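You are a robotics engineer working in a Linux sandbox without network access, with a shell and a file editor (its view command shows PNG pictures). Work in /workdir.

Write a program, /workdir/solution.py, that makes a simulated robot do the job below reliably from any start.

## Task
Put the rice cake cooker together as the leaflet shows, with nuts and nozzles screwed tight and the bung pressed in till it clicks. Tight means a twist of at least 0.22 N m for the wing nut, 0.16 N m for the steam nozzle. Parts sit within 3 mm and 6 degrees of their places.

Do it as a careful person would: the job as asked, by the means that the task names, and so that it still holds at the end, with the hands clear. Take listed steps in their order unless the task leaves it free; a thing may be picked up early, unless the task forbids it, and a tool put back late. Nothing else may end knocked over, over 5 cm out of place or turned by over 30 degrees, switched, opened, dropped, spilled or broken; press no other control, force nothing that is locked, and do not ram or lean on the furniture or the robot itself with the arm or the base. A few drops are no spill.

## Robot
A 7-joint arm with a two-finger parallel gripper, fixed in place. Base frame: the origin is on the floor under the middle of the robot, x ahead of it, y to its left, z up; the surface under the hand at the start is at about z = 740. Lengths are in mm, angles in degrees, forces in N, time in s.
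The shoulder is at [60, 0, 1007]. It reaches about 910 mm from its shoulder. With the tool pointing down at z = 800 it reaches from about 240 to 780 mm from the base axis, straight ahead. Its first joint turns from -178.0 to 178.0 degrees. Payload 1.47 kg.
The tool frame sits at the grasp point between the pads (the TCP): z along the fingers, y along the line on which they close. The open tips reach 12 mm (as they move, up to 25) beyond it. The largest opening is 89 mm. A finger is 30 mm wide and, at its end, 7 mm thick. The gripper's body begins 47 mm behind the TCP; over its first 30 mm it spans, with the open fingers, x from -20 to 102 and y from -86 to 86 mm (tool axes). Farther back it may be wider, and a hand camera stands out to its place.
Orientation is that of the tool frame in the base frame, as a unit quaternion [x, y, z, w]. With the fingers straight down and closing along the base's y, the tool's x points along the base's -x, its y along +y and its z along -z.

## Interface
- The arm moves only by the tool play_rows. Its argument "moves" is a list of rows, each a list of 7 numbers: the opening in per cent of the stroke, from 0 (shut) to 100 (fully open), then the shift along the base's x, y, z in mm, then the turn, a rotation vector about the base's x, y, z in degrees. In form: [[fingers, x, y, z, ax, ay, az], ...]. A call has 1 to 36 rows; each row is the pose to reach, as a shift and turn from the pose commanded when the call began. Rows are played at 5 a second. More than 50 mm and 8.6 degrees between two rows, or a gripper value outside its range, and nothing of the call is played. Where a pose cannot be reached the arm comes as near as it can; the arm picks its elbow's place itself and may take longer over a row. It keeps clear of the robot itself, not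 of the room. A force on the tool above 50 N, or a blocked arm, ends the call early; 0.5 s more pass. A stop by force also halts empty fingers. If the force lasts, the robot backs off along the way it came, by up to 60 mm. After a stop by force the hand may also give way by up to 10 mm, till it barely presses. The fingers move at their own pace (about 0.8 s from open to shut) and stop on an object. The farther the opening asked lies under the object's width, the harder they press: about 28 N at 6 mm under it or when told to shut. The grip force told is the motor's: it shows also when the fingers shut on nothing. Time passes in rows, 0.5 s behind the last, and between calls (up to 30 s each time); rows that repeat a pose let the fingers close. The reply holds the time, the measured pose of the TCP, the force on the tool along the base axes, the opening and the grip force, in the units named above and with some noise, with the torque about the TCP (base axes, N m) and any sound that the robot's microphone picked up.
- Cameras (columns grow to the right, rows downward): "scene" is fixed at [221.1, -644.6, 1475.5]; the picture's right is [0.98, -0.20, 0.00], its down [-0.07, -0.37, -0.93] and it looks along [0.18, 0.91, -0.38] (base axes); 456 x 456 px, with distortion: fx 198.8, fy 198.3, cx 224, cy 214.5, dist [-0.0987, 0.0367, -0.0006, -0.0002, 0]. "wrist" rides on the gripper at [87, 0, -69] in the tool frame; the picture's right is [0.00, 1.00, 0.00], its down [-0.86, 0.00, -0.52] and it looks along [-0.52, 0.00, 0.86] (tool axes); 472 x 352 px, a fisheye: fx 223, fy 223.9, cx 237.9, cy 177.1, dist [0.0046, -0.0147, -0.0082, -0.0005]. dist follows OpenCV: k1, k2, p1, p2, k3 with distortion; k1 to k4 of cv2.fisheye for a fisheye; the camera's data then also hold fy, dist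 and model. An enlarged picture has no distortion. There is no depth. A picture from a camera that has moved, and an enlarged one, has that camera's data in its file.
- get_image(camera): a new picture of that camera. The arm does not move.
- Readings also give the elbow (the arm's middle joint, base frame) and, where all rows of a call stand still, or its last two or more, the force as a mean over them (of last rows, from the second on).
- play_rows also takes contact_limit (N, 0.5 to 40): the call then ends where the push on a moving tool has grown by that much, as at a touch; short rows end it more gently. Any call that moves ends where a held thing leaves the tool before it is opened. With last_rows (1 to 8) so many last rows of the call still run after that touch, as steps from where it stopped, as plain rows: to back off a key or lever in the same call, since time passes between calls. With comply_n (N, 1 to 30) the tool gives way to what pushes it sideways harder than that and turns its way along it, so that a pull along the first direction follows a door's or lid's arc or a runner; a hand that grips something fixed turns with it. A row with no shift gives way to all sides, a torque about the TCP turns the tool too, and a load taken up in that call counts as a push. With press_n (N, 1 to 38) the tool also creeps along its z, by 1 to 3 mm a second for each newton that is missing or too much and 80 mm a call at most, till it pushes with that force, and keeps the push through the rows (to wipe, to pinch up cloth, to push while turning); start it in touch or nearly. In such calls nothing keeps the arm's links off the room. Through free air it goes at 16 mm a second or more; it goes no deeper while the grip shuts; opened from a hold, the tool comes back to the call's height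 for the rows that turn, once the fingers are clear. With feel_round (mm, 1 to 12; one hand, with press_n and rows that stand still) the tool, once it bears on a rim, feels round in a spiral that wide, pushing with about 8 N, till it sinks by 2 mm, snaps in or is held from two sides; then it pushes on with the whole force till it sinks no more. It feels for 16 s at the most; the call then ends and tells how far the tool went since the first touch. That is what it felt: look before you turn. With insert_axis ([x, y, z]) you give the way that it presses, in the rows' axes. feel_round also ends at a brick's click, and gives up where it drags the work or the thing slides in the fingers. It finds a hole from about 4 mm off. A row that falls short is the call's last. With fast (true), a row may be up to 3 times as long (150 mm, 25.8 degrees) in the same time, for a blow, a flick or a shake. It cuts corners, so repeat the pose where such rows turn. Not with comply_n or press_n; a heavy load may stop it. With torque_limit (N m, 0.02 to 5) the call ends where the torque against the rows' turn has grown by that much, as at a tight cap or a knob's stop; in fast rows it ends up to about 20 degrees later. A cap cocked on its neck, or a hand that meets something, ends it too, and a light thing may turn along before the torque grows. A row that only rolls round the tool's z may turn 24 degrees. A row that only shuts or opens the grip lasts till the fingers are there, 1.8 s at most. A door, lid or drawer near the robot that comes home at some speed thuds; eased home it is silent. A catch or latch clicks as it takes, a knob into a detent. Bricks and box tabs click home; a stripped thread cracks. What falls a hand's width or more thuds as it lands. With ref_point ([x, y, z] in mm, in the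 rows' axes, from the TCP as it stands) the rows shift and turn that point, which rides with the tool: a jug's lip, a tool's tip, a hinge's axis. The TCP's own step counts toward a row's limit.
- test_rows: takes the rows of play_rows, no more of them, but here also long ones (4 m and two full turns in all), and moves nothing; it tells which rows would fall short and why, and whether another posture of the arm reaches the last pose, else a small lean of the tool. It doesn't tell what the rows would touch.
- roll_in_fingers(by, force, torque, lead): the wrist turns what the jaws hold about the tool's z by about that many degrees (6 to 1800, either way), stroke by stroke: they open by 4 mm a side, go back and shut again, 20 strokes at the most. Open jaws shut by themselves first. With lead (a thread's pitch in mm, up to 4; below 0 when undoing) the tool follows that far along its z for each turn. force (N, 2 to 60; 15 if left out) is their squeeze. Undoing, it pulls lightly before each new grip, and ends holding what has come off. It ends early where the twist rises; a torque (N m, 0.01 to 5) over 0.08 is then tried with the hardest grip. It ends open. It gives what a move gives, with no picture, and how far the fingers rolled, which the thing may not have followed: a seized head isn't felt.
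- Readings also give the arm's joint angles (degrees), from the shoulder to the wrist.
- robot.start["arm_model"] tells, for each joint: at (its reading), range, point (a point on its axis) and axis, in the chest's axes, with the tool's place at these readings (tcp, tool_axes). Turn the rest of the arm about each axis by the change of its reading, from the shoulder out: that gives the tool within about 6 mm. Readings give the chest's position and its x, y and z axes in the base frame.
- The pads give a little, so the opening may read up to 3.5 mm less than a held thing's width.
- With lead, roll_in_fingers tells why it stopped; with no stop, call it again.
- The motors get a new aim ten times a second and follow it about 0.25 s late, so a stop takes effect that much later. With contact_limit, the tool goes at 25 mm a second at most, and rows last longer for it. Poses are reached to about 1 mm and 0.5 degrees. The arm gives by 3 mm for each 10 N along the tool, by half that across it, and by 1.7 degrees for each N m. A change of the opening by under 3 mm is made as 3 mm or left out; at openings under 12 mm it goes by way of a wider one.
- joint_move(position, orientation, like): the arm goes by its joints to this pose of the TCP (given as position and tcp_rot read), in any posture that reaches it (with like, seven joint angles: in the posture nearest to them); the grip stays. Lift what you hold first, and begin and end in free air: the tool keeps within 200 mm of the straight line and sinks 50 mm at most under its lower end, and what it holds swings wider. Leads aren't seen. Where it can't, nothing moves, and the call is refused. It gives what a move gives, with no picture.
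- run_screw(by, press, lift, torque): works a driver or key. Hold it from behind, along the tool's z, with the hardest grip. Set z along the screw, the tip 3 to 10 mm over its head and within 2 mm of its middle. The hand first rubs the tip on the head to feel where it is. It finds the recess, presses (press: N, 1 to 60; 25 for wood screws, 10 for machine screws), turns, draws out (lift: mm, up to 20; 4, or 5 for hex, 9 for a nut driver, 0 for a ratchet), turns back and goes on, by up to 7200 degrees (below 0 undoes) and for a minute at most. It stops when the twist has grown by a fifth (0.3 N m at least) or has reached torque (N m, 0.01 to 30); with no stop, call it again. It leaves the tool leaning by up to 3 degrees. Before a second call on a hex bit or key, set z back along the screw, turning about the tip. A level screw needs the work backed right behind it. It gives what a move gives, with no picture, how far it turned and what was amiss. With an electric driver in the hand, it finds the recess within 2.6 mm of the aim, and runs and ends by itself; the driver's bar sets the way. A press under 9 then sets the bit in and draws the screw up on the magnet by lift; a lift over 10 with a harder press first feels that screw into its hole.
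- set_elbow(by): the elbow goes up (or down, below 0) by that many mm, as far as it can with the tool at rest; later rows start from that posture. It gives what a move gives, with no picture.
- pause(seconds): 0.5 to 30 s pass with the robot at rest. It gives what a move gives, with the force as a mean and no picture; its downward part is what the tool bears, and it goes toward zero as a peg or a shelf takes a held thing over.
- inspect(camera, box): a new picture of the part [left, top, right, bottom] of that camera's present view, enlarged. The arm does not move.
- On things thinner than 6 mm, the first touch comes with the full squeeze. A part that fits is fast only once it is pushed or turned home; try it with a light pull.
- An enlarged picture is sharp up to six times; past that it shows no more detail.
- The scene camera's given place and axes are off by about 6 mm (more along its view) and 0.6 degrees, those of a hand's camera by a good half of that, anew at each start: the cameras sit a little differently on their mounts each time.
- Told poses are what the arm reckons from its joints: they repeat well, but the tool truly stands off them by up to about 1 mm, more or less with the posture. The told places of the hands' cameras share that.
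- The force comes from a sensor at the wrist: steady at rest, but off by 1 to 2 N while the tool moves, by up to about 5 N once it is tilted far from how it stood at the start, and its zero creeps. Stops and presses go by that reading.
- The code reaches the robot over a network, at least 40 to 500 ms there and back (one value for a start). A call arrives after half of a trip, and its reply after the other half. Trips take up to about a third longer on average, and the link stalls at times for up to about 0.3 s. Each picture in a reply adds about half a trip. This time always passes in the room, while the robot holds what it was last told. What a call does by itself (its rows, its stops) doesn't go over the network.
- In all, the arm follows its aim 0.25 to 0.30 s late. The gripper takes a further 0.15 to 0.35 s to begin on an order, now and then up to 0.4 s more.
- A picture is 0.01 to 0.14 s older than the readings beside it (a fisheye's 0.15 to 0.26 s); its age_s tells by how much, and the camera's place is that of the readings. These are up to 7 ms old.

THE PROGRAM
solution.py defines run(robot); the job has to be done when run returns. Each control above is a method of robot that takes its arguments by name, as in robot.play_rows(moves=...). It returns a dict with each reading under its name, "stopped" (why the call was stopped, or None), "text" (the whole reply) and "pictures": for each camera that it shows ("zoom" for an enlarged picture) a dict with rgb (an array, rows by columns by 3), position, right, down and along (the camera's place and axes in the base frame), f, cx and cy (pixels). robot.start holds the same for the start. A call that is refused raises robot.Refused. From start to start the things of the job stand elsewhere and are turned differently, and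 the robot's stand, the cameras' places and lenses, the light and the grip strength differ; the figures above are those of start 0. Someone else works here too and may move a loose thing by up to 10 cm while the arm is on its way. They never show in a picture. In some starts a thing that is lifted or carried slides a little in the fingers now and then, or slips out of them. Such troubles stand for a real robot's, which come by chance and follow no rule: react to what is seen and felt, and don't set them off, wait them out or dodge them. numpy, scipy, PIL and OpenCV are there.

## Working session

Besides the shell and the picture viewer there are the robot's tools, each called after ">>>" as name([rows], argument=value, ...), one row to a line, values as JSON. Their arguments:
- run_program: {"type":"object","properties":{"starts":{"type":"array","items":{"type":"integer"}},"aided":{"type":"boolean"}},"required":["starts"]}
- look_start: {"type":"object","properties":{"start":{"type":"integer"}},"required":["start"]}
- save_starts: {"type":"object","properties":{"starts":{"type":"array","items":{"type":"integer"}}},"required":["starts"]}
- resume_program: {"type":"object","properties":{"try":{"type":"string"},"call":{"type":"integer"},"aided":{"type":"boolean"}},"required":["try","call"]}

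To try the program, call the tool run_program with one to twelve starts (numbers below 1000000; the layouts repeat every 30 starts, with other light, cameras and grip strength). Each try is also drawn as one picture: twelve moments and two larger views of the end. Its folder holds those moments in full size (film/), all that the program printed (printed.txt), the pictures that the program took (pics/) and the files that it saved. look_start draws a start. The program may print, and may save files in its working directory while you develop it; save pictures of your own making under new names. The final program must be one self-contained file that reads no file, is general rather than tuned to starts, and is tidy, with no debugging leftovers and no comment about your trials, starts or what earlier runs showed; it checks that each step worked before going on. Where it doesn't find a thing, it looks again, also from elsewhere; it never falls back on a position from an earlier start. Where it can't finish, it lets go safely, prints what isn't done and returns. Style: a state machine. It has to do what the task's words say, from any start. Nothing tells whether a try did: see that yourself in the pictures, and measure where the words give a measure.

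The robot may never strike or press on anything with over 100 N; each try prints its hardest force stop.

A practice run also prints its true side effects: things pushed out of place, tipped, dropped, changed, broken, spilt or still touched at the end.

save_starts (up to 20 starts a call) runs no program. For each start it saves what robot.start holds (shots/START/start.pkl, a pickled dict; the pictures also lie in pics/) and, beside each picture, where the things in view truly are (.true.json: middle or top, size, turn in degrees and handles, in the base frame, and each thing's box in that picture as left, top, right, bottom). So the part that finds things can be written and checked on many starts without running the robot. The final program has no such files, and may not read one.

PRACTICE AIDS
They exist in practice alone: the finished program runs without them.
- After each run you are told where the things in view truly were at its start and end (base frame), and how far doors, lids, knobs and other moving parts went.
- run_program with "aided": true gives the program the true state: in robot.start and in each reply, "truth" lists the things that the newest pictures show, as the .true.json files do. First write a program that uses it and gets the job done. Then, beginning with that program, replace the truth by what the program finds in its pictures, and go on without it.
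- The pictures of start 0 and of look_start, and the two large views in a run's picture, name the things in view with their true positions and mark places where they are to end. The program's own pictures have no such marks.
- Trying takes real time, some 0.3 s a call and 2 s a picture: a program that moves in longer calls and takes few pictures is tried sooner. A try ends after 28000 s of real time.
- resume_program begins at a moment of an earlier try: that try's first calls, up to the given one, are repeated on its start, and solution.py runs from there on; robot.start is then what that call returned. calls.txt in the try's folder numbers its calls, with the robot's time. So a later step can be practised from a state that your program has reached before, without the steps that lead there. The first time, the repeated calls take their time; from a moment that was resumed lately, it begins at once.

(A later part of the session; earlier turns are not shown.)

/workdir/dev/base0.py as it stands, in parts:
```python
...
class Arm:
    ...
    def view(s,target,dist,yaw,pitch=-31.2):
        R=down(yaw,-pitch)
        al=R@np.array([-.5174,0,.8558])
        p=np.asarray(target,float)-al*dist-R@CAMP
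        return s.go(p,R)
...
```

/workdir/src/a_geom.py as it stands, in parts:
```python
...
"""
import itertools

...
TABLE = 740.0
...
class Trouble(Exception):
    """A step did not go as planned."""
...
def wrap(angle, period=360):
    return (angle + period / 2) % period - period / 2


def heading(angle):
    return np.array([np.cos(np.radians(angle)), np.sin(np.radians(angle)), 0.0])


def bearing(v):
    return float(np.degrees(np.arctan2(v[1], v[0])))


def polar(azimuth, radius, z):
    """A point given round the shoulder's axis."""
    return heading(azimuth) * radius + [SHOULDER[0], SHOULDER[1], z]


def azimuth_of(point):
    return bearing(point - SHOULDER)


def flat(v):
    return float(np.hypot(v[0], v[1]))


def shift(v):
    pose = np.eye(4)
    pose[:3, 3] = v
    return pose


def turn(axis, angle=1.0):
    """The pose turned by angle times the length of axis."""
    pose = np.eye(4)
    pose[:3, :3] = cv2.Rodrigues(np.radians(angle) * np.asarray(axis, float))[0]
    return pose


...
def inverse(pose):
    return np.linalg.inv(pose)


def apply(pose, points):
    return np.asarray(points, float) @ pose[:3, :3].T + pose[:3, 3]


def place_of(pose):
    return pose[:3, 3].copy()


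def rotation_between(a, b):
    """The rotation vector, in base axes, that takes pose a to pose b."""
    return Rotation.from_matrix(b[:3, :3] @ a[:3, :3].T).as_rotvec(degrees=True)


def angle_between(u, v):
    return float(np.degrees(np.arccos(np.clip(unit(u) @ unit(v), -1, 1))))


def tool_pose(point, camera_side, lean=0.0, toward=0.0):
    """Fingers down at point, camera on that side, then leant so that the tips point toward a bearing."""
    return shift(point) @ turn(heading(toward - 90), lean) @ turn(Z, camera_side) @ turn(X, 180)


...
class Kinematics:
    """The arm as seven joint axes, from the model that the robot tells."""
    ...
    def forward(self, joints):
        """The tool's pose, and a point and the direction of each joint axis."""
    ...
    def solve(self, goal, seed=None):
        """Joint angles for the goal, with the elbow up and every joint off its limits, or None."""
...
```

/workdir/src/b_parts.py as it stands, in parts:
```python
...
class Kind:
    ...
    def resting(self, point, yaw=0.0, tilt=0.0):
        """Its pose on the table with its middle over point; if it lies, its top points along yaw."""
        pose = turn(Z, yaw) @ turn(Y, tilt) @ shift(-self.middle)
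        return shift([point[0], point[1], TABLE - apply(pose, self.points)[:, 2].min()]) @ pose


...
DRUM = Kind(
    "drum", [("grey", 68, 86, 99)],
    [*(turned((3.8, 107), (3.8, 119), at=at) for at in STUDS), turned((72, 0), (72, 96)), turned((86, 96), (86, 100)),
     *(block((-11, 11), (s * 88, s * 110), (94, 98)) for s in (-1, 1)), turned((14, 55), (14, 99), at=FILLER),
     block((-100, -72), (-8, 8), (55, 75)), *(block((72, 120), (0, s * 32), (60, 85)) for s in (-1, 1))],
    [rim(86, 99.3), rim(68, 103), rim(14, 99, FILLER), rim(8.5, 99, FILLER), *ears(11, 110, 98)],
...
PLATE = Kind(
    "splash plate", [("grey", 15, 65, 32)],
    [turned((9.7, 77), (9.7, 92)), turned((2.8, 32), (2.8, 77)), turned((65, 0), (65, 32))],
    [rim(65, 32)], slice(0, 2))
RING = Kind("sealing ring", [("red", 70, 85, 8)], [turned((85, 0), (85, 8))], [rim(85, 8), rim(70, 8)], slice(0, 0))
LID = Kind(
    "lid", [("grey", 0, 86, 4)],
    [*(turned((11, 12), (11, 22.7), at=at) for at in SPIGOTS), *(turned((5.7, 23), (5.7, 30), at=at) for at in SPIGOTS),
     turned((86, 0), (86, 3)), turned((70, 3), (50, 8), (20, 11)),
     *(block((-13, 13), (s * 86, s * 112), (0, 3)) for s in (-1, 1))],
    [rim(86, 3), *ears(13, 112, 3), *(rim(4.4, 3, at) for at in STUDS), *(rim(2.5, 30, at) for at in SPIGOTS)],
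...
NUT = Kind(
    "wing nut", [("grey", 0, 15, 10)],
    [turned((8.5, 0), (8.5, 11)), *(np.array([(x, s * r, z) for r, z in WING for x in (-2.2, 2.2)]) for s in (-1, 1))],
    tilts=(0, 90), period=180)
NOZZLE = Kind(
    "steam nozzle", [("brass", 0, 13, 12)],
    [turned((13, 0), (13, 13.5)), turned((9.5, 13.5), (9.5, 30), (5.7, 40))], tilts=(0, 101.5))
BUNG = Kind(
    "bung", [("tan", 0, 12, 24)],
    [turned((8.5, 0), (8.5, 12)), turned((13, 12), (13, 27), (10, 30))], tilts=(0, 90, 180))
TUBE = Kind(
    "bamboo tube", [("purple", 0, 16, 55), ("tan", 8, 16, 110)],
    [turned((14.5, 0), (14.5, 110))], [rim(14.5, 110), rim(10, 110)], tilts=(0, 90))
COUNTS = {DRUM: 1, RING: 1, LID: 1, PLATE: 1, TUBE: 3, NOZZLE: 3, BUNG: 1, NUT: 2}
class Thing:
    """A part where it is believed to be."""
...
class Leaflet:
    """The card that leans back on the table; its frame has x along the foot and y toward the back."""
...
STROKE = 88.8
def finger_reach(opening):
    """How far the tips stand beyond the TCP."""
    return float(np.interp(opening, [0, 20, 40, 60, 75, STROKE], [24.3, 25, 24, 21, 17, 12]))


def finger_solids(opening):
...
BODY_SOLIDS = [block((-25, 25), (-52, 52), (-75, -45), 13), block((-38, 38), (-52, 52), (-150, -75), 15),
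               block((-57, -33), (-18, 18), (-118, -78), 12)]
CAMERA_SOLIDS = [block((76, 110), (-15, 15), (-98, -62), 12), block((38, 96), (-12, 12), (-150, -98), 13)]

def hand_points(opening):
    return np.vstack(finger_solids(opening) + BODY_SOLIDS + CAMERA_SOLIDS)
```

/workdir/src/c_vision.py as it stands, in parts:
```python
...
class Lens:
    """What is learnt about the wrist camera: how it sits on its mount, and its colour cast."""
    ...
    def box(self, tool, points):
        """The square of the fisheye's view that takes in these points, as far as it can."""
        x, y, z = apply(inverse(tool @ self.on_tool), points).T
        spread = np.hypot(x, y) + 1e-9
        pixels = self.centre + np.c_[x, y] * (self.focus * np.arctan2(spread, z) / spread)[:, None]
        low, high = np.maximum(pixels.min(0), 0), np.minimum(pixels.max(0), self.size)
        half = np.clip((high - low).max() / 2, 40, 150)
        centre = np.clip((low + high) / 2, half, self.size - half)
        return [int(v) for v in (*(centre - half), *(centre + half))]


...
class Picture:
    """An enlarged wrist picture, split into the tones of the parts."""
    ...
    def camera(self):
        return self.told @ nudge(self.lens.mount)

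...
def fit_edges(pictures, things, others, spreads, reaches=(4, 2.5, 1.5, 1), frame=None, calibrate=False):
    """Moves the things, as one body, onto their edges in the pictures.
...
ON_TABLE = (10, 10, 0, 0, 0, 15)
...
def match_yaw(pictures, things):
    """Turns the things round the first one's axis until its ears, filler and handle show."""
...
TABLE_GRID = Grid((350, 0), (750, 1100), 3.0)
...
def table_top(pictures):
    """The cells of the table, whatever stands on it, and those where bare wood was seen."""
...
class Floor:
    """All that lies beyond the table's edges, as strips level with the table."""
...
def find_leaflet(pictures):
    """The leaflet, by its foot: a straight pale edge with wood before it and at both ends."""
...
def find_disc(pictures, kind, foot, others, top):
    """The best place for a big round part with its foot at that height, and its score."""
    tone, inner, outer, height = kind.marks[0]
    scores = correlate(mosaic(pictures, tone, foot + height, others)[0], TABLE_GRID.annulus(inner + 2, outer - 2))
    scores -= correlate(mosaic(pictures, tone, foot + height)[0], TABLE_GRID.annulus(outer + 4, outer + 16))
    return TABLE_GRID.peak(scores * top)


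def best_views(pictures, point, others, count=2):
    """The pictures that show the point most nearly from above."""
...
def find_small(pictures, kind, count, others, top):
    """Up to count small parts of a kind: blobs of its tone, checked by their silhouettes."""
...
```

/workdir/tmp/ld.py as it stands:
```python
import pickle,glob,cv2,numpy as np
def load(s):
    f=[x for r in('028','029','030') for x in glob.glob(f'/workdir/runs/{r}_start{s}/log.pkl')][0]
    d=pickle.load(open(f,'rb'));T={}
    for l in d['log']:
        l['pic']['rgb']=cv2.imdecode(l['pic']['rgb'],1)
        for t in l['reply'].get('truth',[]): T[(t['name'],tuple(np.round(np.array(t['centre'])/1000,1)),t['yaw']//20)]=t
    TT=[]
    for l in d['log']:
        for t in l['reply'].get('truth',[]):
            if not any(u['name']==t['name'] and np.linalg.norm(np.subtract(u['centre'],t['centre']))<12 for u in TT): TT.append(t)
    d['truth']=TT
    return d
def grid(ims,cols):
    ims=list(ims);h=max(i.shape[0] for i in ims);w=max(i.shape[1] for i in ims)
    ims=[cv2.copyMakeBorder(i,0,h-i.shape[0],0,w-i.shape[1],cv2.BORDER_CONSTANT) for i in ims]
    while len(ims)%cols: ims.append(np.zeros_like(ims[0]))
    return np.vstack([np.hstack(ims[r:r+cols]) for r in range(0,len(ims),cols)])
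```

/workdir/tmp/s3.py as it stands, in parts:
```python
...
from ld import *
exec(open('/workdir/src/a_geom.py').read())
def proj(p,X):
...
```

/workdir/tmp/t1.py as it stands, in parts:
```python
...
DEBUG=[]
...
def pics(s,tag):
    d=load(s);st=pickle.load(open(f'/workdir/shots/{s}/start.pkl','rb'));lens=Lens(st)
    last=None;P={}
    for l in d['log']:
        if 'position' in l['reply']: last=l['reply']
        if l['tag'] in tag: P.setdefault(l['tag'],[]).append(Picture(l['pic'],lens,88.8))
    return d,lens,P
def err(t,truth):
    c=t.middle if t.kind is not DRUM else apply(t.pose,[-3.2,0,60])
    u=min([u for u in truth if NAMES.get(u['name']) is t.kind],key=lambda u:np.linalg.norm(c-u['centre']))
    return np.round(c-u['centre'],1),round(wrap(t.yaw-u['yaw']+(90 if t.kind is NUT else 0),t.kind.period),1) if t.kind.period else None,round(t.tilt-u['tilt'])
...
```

```bash
cd /workdir
cat > src/d_arm.py <<'E'


# ---------------------------------------------------------------- the arm

class Arm:
    """The robot's controls in terms of poses. It raises Trouble when a move is stopped or a held part is lost."""

    def __init__(self, robot):
        self.robot, self.kinematics, self.lens = robot, Kinematics(robot.start), Lens(robot.start)
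        self.asked, self.held_width = STROKE, None
        self.read(robot.start)

    def read(self, reply):
        self.reply, self.opening, self.joints = reply, reply["gripper_width"], np.array(reply["joint angles"], float)
        self.pose = shift(reply["position"])
        self.pose[:3, :3] = Rotation.from_quat(reply["tcp_rot"]).as_matrix()
        self.force = np.array(reply.get("mean force") or reply["contact_force"], float)
        self.twist = reply["moment"][2]
        if self.held_width and self.opening < max(self.held_width - 8, self.held_width / 2):
            self.held_width = None
            raise Trouble("the part slipped out of the fingers")
        return reply.get("stopped")

    def row(self, offset=(0, 0, 0), rotation=(0, 0, 0)):
        return [float(value) for value in (min(100, 100 * self.asked / STROKE), *offset, *rotation)]

    def play(self, rows, **options):
        """Plays the rows and returns why they were stopped, if they were."""
        return self.read(self.robot.play_rows(moves=rows, **options))

    def rows_through(self, poses, pace):
        rows, last = [], self.pose
        for pose in poses:
            offset, rotation = place_of(pose) - place_of(last), rotation_between(last, pose)
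            count = int(max(np.linalg.norm(offset) / pace, np.linalg.norm(rotation) / 7.5)) + 1
            for share in np.arange(1, count + 1) / count:
                between = turn(rotation, share) @ last
                rows.append(self.row(place_of(last) + offset * share - place_of(self.pose),
                                     rotation_between(self.pose, between)))
            last = pose
        return rows

    def move(self, *poses, pace=35):
        """Goes through free air in straight lines."""
        for pose_run in [poses] if len(self.rows_through(poses, pace)) <= 36 else [[pose] for pose in poses]:
            stopped = self.play(self.rows_through(pose_run, pace)[:36])
            if stopped:
                raise Trouble(f"the arm was stopped: {stopped}")

    def settle(self, goal, within=0.3):
        for _ in range(4):
            if np.linalg.norm(place_of(goal) - place_of(self.pose)) < within and \
                    np.linalg.norm(rotation_between(self.pose, goal)) < within / 2:
                return
            self.move(goal)

    def feel(self, goal, force=4):
        """Goes slowly toward the goal and returns whether something was touched on the way."""
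        stopped = self.play(self.rows_through([goal], 12), contact_limit=force)
        return bool(stopped)

    def swing(self, joints):
        """Goes to these joint angles, by rows along the same way if the robot will not do it by itself."""
        goal = self.kinematics.forward(joints)[0]
        try:
            stopped = self.read(self.robot.joint_move(
                position=place_of(goal).tolist(), orientation=Rotation.from_matrix(goal[:3, :3]).as_quat().tolist(),
                like=joints.tolist()))
        except self.robot.Refused:
            way = [self.kinematics.forward(step)[0] for step in joint_steps(self.joints, joints)[1:]]
            for first in range(0, len(way), 12):
                self.move(*way[first:first + 12])
            return
        if stopped:
            raise Trouble(f"the arm was stopped: {stopped}")

    def open(self, opening):
        self.asked, self.held_width = opening, None
        self.play([self.row()])

    def shut(self, width):
        """Grips, and returns whether the fingers stopped at about that width."""
        self.asked = 0
        self.play([self.row()] * 2)
        fits = abs(self.opening - width) < 2.5
        self.held_width = self.opening if fits else None
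        return fits

    def rest(self):
        self.read(self.robot.pause(seconds=0.5))

    def picture(self, points=None):
        """An enlarged picture of these points, or of the whole view."""
        box = self.lens.box(self.pose, points)
        return Picture(self.robot.inspect(camera="wrist", box=box)["pictures"]["zoom"], self.lens, self.opening)


def joint_steps(start, end):
    return np.linspace(start, end, int(np.abs(end - start).max() / 6) + 2)
E
python - <<'E'
s=open('/workdir/src/c_vision.py').read()
a=s.index('        x, y, z = apply(inverse(tool @ self.on_tool)');b=s.index('        half = np.clip(')
s=s[:a]+'''        low, high = np.zeros(2), self.size * (1, 0.9)
        if points is not None:
            x, y, z = apply(inverse(tool @ self.on_tool), points).T
            spread = np.hypot(x, y) + 1e-9
            pixels = self.centre + np.c_[x, y] * (self.focus * np.arctan2(spread, z) / spread)[:, None]
            low, high = np.maximum(pixels.min(0), 0), np.minimum(pixels.max(0), self.size)
'''+s[b:]
open('/workdir/src/c_vision.py','w').write(s)
E
cat > src/e_plan.py <<'E'


# ---------------------------------------------------------------- grasps

# For an upright part: the width between the pads, the opening on the way in, the height of the fingers' ends.
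GRIPS = {PLATE: (19.5, 44, 73), RING: (15.3, 30, 1.5), LID: (21.6, 40, 12), NUT: (3.9, 24, 12.5),
         NOZZLE: (26, 42, 3), BUNG: (25.5, 42, 15), TUBE: (30, 48, 80)}
# For a lying part: the width, the opening, and how far from its foot the fingers' lower corner goes.
LYING_GRIPS = {NUT: (39.9, 54, 26), NOZZLE: (26, 42, 26), BUNG: (25.5, 42, 30), TUBE: (30, 48, 104)}
STAND_UP_LEAN = 18
HOVER = 85


class Grasp:
    """A way to hold a part: the tool's pose in the part's frame, and the widths."""

    def __init__(self, thing, tool, width, opening, cost=0.0):
        self.on_part, self.width, self.opening, self.cost = inverse(thing.pose) @ tool, width, opening, cost


def pinch(point, camera_side, lean, width, inset=None):
    """The tool's pose with its fingers' ends down to point. A lean over 0 raises the camera.

    The plumb line through point crosses the ends inset mm from their lower corner.
    """
    inset = 15 - 10 * min(1, abs(lean) / 20) if inset is None else inset
    pad = np.array([-np.sign(lean) * (15 - inset), 0, finger_reach(width)])
    return tool_pose(point + Z * inset * abs(np.sin(np.radians(lean))), camera_side, lean, camera_side) @ shift(-pad)


def upright_grasps(thing, leans):
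    width, opening, height = GRIPS[thing.kind]
    outward = azimuth_of(thing.middle)
    sides = thing.yaw + np.array([90, 270]) if thing.kind is NUT else outward + np.arange(0, 360, 15)
    for side, lean in itertools.product(sides, leans):
        for wall in (-90, 90) if thing.kind is RING else (0,):
            point = place_of(thing.pose) + Z * height + (heading(side + wall) * 77.5 if wall else 0)
            cost = abs(lean) / 3 + (lean < 0) * 3 + abs(wrap(side - outward)) / 60
            yield Grasp(thing, pinch(point, side, lean, width), width, opening, cost)


def stand_up_grasps(thing):
    """Grasps from over the top end of a lying part, after which a lean of the tool stands it up."""
    width, opening, along = LYING_GRIPS[thing.kind]
    side = bearing(thing.pose[:3, 2])
    point = (place_of(thing.pose) + heading(side) * along) * (1, 1, 0) + Z * (TABLE + 0.8)
    yield Grasp(thing, pinch(point, side, -STAND_UP_LEAN, width, 0), width, opening)


def lying_grasps(thing):
    """Grasps that only serve to shift a lying part."""
    width, opening, _ = LYING_GRIPS[thing.kind]
    height = {NUT: 15.7, NOZZLE: 8, BUNG: 19, TUBE: 55}[thing.kind]
    point = apply(thing.pose, Z * height) * (1, 1, 0) + Z * (TABLE + 0.8)
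    for side, lean in itertools.product((0, 180), (0, 15, -15, 30, -30, 45)):
        tool = pinch(point, bearing(thing.pose[:3, 2]) + side, lean, width)
        yield Grasp(thing, tool, width, opening, abs(lean) / 5)


def way_in(tool, slant, height=HOVER):
    """The hover, a pose just short of the tool's, and that pose itself; slanted, the way follows the fingers."""
    near = shift(Z * 20) @ tool
    return [near @ shift(Z * (20 - height)) if slant else shift(Z * height) @ tool, near, tool]


# ---------------------------------------------------------------- what is where, and where the arm can go

class Scene:
    """The loose parts, the cooker as far as it is built, the leaflet and the table."""

    def __init__(self, kinematics):
        self.kinematics = kinematics
        self.loose, self.cooker, self.leaflet, self.top, self.wood = [], [], None, None, None

    @property
    def drum(self):
        return self.cooker[0]

    def things(self, but=()):
        return [thing for thing in self.cooker + self.loose if thing not in but]

    def backdrop(self, but=()):
        """All that is not bare table in a picture, but for these things."""
        return self.things(but) + [Floor(self.top)] + [self.leaflet] * (self.leaflet is not None)

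    def room(self, but=()):
        return Room(self, self.things(but))


class Room:
    """A fixed set of obstacles against which poses and ways of the arm are tried."""

    def __init__(self, scene, things):
        self.scene, self.kinematics = scene, scene.kinematics
        self.posts = np.vstack([[0, 0, 1, 0, 1], *(thing.posts() for thing in things)])

    def distances(self, points):
        low, high = points.min(0) - 120, points.max(0) + 120
        posts = self.posts[(self.posts[:, 4] > low[2]) & ((self.posts[:, :2] + self.posts[:, 2:3] > low[:2]) &
                                                          (self.posts[:, :2] - self.posts[:, 2:3] < high[:2])).all(1)]
        aside = np.hypot(points[:, :1] - posts[:, 0], points[:, 1:2] - posts[:, 1]) - posts[:, 2]
        gaps = np.maximum(aside, points[:, 2:] - posts[:, 4]).min(axis=1, initial=120)
        return gaps if self.scene.leaflet is None else np.minimum(gaps, self.scene.leaflet.distances(points) - 12)

    def gap(self, tool, opening, load=None):
        """The least distance from the hand, and from points that ride with it, to any obstacle."""
        hand = hand_points(opening)
        points = apply(tool, hand if load is None else np.vstack([hand, load]))
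        return min(self.distances(points).min(), apply(tool, hand[hand[:, 2] < -40])[:, 2].min() - TABLE)

    def arm_gap(self, joints):
        tool, points, _ = self.kinematics.forward(joints)
        centres = np.vstack([np.linspace(points[3], points[5], 6), apply(tool, [Z * -170, Z * -205, Z * -240])])
        return min(self.distances(centres).min(), centres[:, 2].min() - TABLE) - 52

    def gap_along(self, poses, opening, load=None):
        """The least gap on straight lines through the poses; below 0 if one of them is out of reach."""
        gap = min(self.gap(shift((place_of(b) - place_of(a)) * share) @ a, opening, load)
                  for a, b in zip(poses, poses[1:] + poses[-1:]) for share in (0, 0.5))
        for pose in (poses[0], poses[-1]) if gap > 0 else ():
            outward = heading(azimuth_of(place_of(pose)))
            joints = self.kinematics.solve(shift(outward * 6) @ pose)
            gap = -1 if joints is None else min(gap, self.arm_gap(joints))
        return gap

    def route(self, joints, goal, opening, load=None):
        """Joint angles to pass on a free way from these ones to the goal."""
        start, end = self.kinematics.forward(joints)[0], self.kinematics.solve(goal)
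        if end is None:
            raise Trouble("a pose is out of reach")

        def gap(step):
            tool = self.kinematics.forward(step)[0]
            lowest = apply(tool, Z * 25 if load is None else np.vstack([Z * 25, load])).reshape(-1, 3)[:, 2].min()
            return min(self.gap(tool, opening, load), self.arm_gap(step), lowest - TABLE)

        def raised(pose, height):
            for inward in range(0, 240, 20):
                above = self.kinematics.solve(shift(Z * height - heading(azimuth_of(place_of(pose))) * inward) @ pose)
                if above is not None:
                    return [above]
            return []

        def legs(a, b):
            """Splits a swing that bulges far from the straight line."""
            ends = [place_of(self.kinematics.forward(step)[0]) for step in (a, (a + b) / 2, b)]
            bulge = ends[1] - (ends[0] + ends[2]) / 2
            straight = np.linalg.norm(bulge) < 150 and ends[1][2] > min(ends[0][2], ends[2][2]) - 25
            return [b] if straight else legs(a, (a + b) / 2) + legs((a + b) / 2, b)

        wanted, best = min(25, gap(joints) - 1, gap(end) - 1), (-np.inf, None)
        for first, last in ((0, 0), (70, 0), (0, 70), (70, 70), (150, 70), (70, 150), (150, 150), (240, 240)):
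            stops = [joints, *(raised(start, first) if first else ()), *(raised(goal, last) if last else ()), end]
            least = min(gap(step) for a, b in zip(stops, stops[1:]) for step in joint_steps(a, b))
            best = max(best, (least, stops), key=lambda pair: pair[0])
            if least >= wanted:
                break
        if best[0] < min(wanted, 5):
            raise Trouble("there is no free way for the arm")
        return [stop for a, b in zip(best[1], best[1][1:]) for stop in legs(a, b)]


def load_points(kind, grasp):
    return apply(inverse(grasp.on_part), kind.points)


def pick_ways(scene, thing, grasps):
    """The grasps that can be made, the best first, each with its way in."""
    room, found = scene.room([thing]), []
    for grasp in grasps:
        for slant in (True, False) if abs(grasp.on_part[2, 2]) < 0.99 else (False,):
            way = way_in(thing.pose @ grasp.on_part, slant)
            gap = room.gap_along(way, grasp.opening)
            if gap > 3 and room.gap_along(way[:2], grasp.width, load_points(thing.kind, grasp)) > 3:
                found.append((grasp.cost - min(gap, 24) / 3, grasp, slant))
                break
    return [(grasp, slant) for _, grasp, slant in sorted(found, key=lambda entry: entry[0])]


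def free_spots(scene, thing, room):
    """Places on bare table for the thing, the roomiest first."""
    border = cv2.distanceTransform(scene.top, cv2.DIST_L2, 5) * TABLE_GRID.cell
    spots = np.array([polar(azimuth, radius, TABLE) for azimuth in range(-150, 151, 4) for radius in range(380, 690, 30)])
    cells = np.round(TABLE_GRID.cells(spots)).astype(int).clip(0, np.array(TABLE_GRID.size) - 1)
    size = np.linalg.norm(thing.kind.points[:, :2], axis=1).max()
    spots = spots[border[cells[:, 1], cells[:, 0]] > size + 60]
    gaps = np.array([room.distances(spot[None])[0] for spot in spots]) - size
    merit = np.minimum(gaps, 110) - np.linalg.norm(spots - thing.middle, axis=1) / 25
    return [spots[k] for k in np.argsort(-merit) if gaps[k] > 45 and flat(spots[k] - thing.middle) > 60]


def set_down(scene, thing, grasp, stand_up, useful):
    """The tool's pose that sets the thing down on free table so that useful(thing) holds, and how it will rest."""
    room = scene.room([thing])
    load, middle = load_points(thing.kind, grasp), apply(inverse(grasp.on_part), thing.kind.middle)
    upright = angle_between(grasp.on_part[:3, 2], -Z)
    for spot in free_spots(scene, thing, room)[:120]:
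        outward = azimuth_of(spot)
        if stand_up:
            lean = upright if thing.kind is TUBE else 62
            tools = [tool_pose(spot, outward + side, lean, outward + side) for side in (0, 25, -25)]
        else:
            held = turn(Z, -bearing((thing.pose @ grasp.on_part)[:3, 1]) - 90) @ thing.pose @ grasp.on_part
            tools = [turn(Z, outward + side) @ held for side in (0, 60, -60, 120, -120)]
        for tool in tools:
            tool = shift((spot - apply(tool, middle)) * (1, 1, 0) + Z * (TABLE - apply(tool, load)[:, 2].min())) @ tool
            if room.gap_along(way_in(tool, False), grasp.opening + 4) < (6 if stand_up else 12):
                continue
            pose = tool @ inverse(grasp.on_part)
            after = Thing(thing.kind, thing.kind.resting(spot, bearing(pose[:3, 1]) - 90) if stand_up else pose)
            before, thing.pose = thing.pose, after.pose
            good = useful(thing)
            thing.pose = before
            if good:
                return tool, after.pose
    return None
E
python - <<'E'
s=open('/workdir/src/b_parts.py').read()
s=s.replace('''def hand_points(opening):
    return np.vstack(finger_solids(opening) + BODY_SOLIDS + CAMERA_SOLIDS)''','''@functools.lru_cache
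def hand_points(opening):
    return np.vstack(finger_solids(opening) + BODY_SOLIDS + CAMERA_SOLIDS)''')
open('/workdir/src/b_parts.py','w').write(s)
s=open('/workdir/src/a_geom.py').read()
s=s.replace("import itertools","import functools\nimport itertools")
open('/workdir/src/a_geom.py','w').write(s)
E
cat > tmp/t6.py <<'E'
exec(open('/workdir/tmp/t1.py').read().split("if __name__")[0])
for f in('d_arm','e_plan'): exec(open(f'/workdir/src/{f}.py').read())
import os
def scene_of(s):
    st=pickle.load(open(f'/workdir/shots/{s}/start.pkl','rb'));sc=Scene(Kinematics(st))
    f=f'/workdir/data/scene{s}.pkl'
    if not os.path.exists(f):
        d,lens,PP=pics(s,('survey2','drum'));P=PP['survey2'];D=PP['drum']
        top,wood=table_top(P);_,p=find_disc(P,DRUM,TABLE,[],top);t=Thing(DRUM,DRUM.resting(p))
        V=D+best_views(P,t.middle+Z*40,[],3)
        for rr in((14,9,6),(6,4,2.5,1.5,1)):
            match_yaw(D,[t]);fit_edges(V,[t],[],ON_TABLE,rr,calibrate=True)
        top,wood=table_top(P);L=find_leaflet(P);others=[L,t];things=[t];DEBUG.clear()
        for k in(RING,PLATE,LID):
            _,p=find_disc(P,k,TABLE,others,top);t=Thing(k,k.resting(p))
            if k.period: match_yaw(best_views(P,t.middle,[],3),[t])
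            others.append(t);things.append(t)
        for k in(TUBE,NOZZLE,BUNG,NUT):
            if k is NOZZLE: others.append(Floor(top))
            F=find_small(P,k,COUNTS[k],others,top);others+=F;things+=F
        print(s,[int(flat(err(t,d['truth'])[0])) for t in things],[(k.name[-4:],[round(x[1],2) for x in DEBUG if x[0]==k.name]) for k in(TUBE,NOZZLE,BUNG,NUT)])
        pickle.dump((top,wood,L.pose,[(t.kind.name,t.pose) for t in things]),open(f,'wb'))
    sc.top,sc.wood,L,T=pickle.load(open(f,'rb'));sc.leaflet=Leaflet(L);K={k.name:k for k in COUNTS}
    T=[Thing(K[n],p) for n,p in T];sc.cooker=T[:1];sc.loose=T[1:]
    return sc
if __name__=='__main__':
  for s in map(int,sys.argv[1:]): scene_of(s)
E
sed -i 's/tilts=(0, 90, 180))/tilts=(0, 90))/' src/b_parts.py
python tmp/t6.py $(seq 0 2 19) > tmp/o1 & python tmp/t6.py $(seq 1 2 19) > tmp/o2; wait; sort -n tmp/o1 tmp/o2
```

```text
0 [0, 1, 2, 2, 3, 2, 2, 1, 2, 2, 2, 1, 0] [('tube', [0.65, 0.59, 0.58, 0.41, 0.28, 0.18]), ('zzle', [0.8, 0.79, 0.77, 0.44, 0.4, 0.33]), ('bung', [0.83]), (' nut', [0.73, 0.65, 0.42, 0.36, 0.31])]
1 [1, 1, 2, 2, 3, 2, 2, 3, 2, 3, 1, 1, 2] [('tube', [0.62, 0.58, 0.5, 0.31, 0.02, 0.01]), ('zzle', [0.73, 0.67, 0.66, 0.37, 0.36, 0.35]), ('bung', [0.85, 0.07, 0.07, 0.01]), (' nut', [0.78, 0.76, 0.18, 0.1, 0.0])]
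2 [0, 1, 1, 0, 1, 1, 2, 1, 1, 1, 0, 1, 1] [('tube', [0.7, 0.63, 0.62, 0.19, 0.18, 0.1]), ('zzle', [0.79, 0.78, 0.78, 0.5, 0.41, 0.35]), ('bung', [0.82]), (' nut', [0.79, 0.76, 0.53, 0.49, 0.46])]
3 [1, 2, 1, 1, 2, 1, 1, 3, 1, 1, 1, 1, 1] [('tube', [0.64, 0.64, 0.63, 0.32, 0.2, 0.09]), ('zzle', [0.82, 0.79, 0.76, 0.46, 0.38]), ('bung', [0.7]), (' nut', [0.75, 0.73, 0.34, 0.34, 0.33])]
4 [0, 1, 2, 1, 5, 2, 2, 0, 1, 3, 1, 1, 2] [('tube', [0.7, 0.62, 0.6, 0.3, 0.09, 0.06]), ('zzle', [0.8, 0.79, 0.79, 0.4, 0.34]), ('bung', [0.86]), (' nut', [0.75, 0.74, 0.33, 0.31, 0.28])]
5 [0, 2, 1, 1, 2, 2, 2, 2, 0, 1, 1, 2, 0] [('tube', [0.68, 0.65, 0.59, 0.2, 0.17, 0.05]), ('zzle', [0.79, 0.71, 0.69, 0.4, 0.37, 0.32]), ('bung', [0.8, 0.19]), (' nut', [0.76, 0.76])]
6 [1, 1, 2, 1, 2, 3, 3, 1, 1, 2, 0, 1, 2] [('tube', [0.57, 0.53, 0.51, 0.48, 0.18, 0.17]), ('zzle', [0.79, 0.76, 0.75, 0.33]), ('bung', [0.73]), (' nut', [0.77, 0.77])]
7 [1, 2, 1, 1, 5, 4, 2, 2, 1, 2, 2, 2, 1] [('tube', [0.73, 0.68, 0.59, 0.4, 0.21, 0.02]), ('zzle', [0.75, 0.74, 0.7, 0.42, 0.37, 0.35]), ('bung', [0.78]), (' nut', [0.71, 0.65, 0.18, 0.11, 0.09])]
8 [1, 2, 2, 1, 2, 2, 2, 0, 1, 1, 1, 1, 0] [('tube', [0.69, 0.65, 0.62, 0.32, 0.25, 0.02]), ('zzle', [0.79, 0.75, 0.74, 0.36, 0.35]), ('bung', [0.82, 0.19]), (' nut', [0.79, 0.68, 0.33, 0.28, 0.26])]
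9 [1, 0, 1, 2, 2, 2, 2, 1, 1, 1, 1, 1, 0] [('tube', [0.67, 0.63, 0.58, 0.25, 0.1, 0.09]), ('zzle', [0.83, 0.75, 0.71, 0.51, 0.4, 0.37]), ('bung', [0.79]), (' nut', [0.76, 0.69])]
10 [0, 2, 2, 2, 2, 2, 2, 1, 1, 0, 1, 1, 1] [('tube', [0.62, 0.6, 0.58, 0.26, 0.2, 0.1]), ('zzle', [0.76, 0.71, 0.67, 0.4, 0.34, 0.33]), ('bung', [0.74, 0.13, 0.04, 0.04]), (' nut', [0.77, 0.75, 0.46, 0.41, 0.37])]
11 [0, 1, 2, 2, 5, 5, 1, 4, 5, 2, 2, 2, 2] [('tube', [0.7, 0.64, 0.64, 0.18, 0.11, 0.01]), ('zzle', [0.79, 0.76, 0.72, 0.48, 0.45, 0.36]), ('bung', [0.74]), (' nut', [0.75, 0.74, 0.46, 0.45, 0.31])]
12 [0, 2, 2, 0, 2, 3, 3, 1, 2, 1, 0, 1, 0] [('tube', [0.69, 0.67, 0.65, 0.29, 0.2, 0.02]), ('zzle', [0.77, 0.76, 0.74, 0.47, 0.39, 0.35]), ('bung', [0.84]), (' nut', [0.76, 0.75, 0.29])]
13 [0, 1, 1, 2, 1, 0, 2, 2, 1, 2, 0, 1, 1] [('tube', [0.63, 0.58, 0.56, 0.19, 0.18, 0.11]), ('zzle', [0.78, 0.75, 0.72, 0.37]), ('bung', [0.82, 0.09, 0.06, 0.03]), (' nut', [0.74, 0.72, 0.19, 0.14, 0.1])]
14 [0, 1, 2, 3, 1, 0, 1, 1, 2, 2, 0, 0, 1] [('tube', [0.69, 0.62, 0.59, 0.17, 0.17, 0.1]), ('zzle', [0.75, 0.75, 0.74, 0.35]), ('bung', [0.83]), (' nut', [0.73, 0.73, 0.34, 0.34, 0.33])]
15 [0, 3, 2, 2, 4, 3, 4, 1, 5, 2, 2, 1, 2] [('tube', [0.55, 0.52, 0.51, 0.34, 0.19, 0.11]), ('zzle', [0.8, 0.71, 0.66, 0.39, 0.31, 0.24]), ('bung', [0.61]), (' nut', [0.66, 0.63, 0.31])]
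16 [0, 1, 2, 1, 2, 2, 2, 0, 1, 2, 2, 1, 2] [('tube', [0.7, 0.69, 0.63, 0.36, 0.21, 0.1]), ('zzle', [0.73, 0.73, 0.69, 0.37, 0.36, 0.36]), ('bung', [0.77]), (' nut', [0.72, 0.69])]
17 [0, 1, 2, 2, 4, 4, 2, 1, 2, 1, 1, 1, 1] [('tube', [0.69, 0.67, 0.65, 0.17, 0.17, 0.01]), ('zzle', [0.81, 0.79, 0.74, 0.43, 0.41, 0.35]), ('bung', [0.75]), (' nut', [0.75, 0.66, 0.31, 0.3, 0.29])]
18 [0, 1, 1, 1, 2, 1, 2, 1, 1, 1, 1, 1, 1] [('tube', [0.68, 0.64, 0.6, 0.31, 0.23, 0.14]), ('zzle', [0.81, 0.81, 0.76, 0.47, 0.45, 0.37]), ('bung', [0.69]), (' nut', [0.75, 0.74, 0.15])]
19 [1, 3, 2, 0, 3, 3, 3, 1, 1, 3, 1, 2, 2] [('tube', [0.64, 0.61, 0.56, 0.33, 0.24, 0.18]), ('zzle', [0.81, 0.75, 0.73, 0.41, 0.34]), ('bung', [0.8]), (' nut', [0.73, 0.64, 0.38, 0.32, 0.32])]
```

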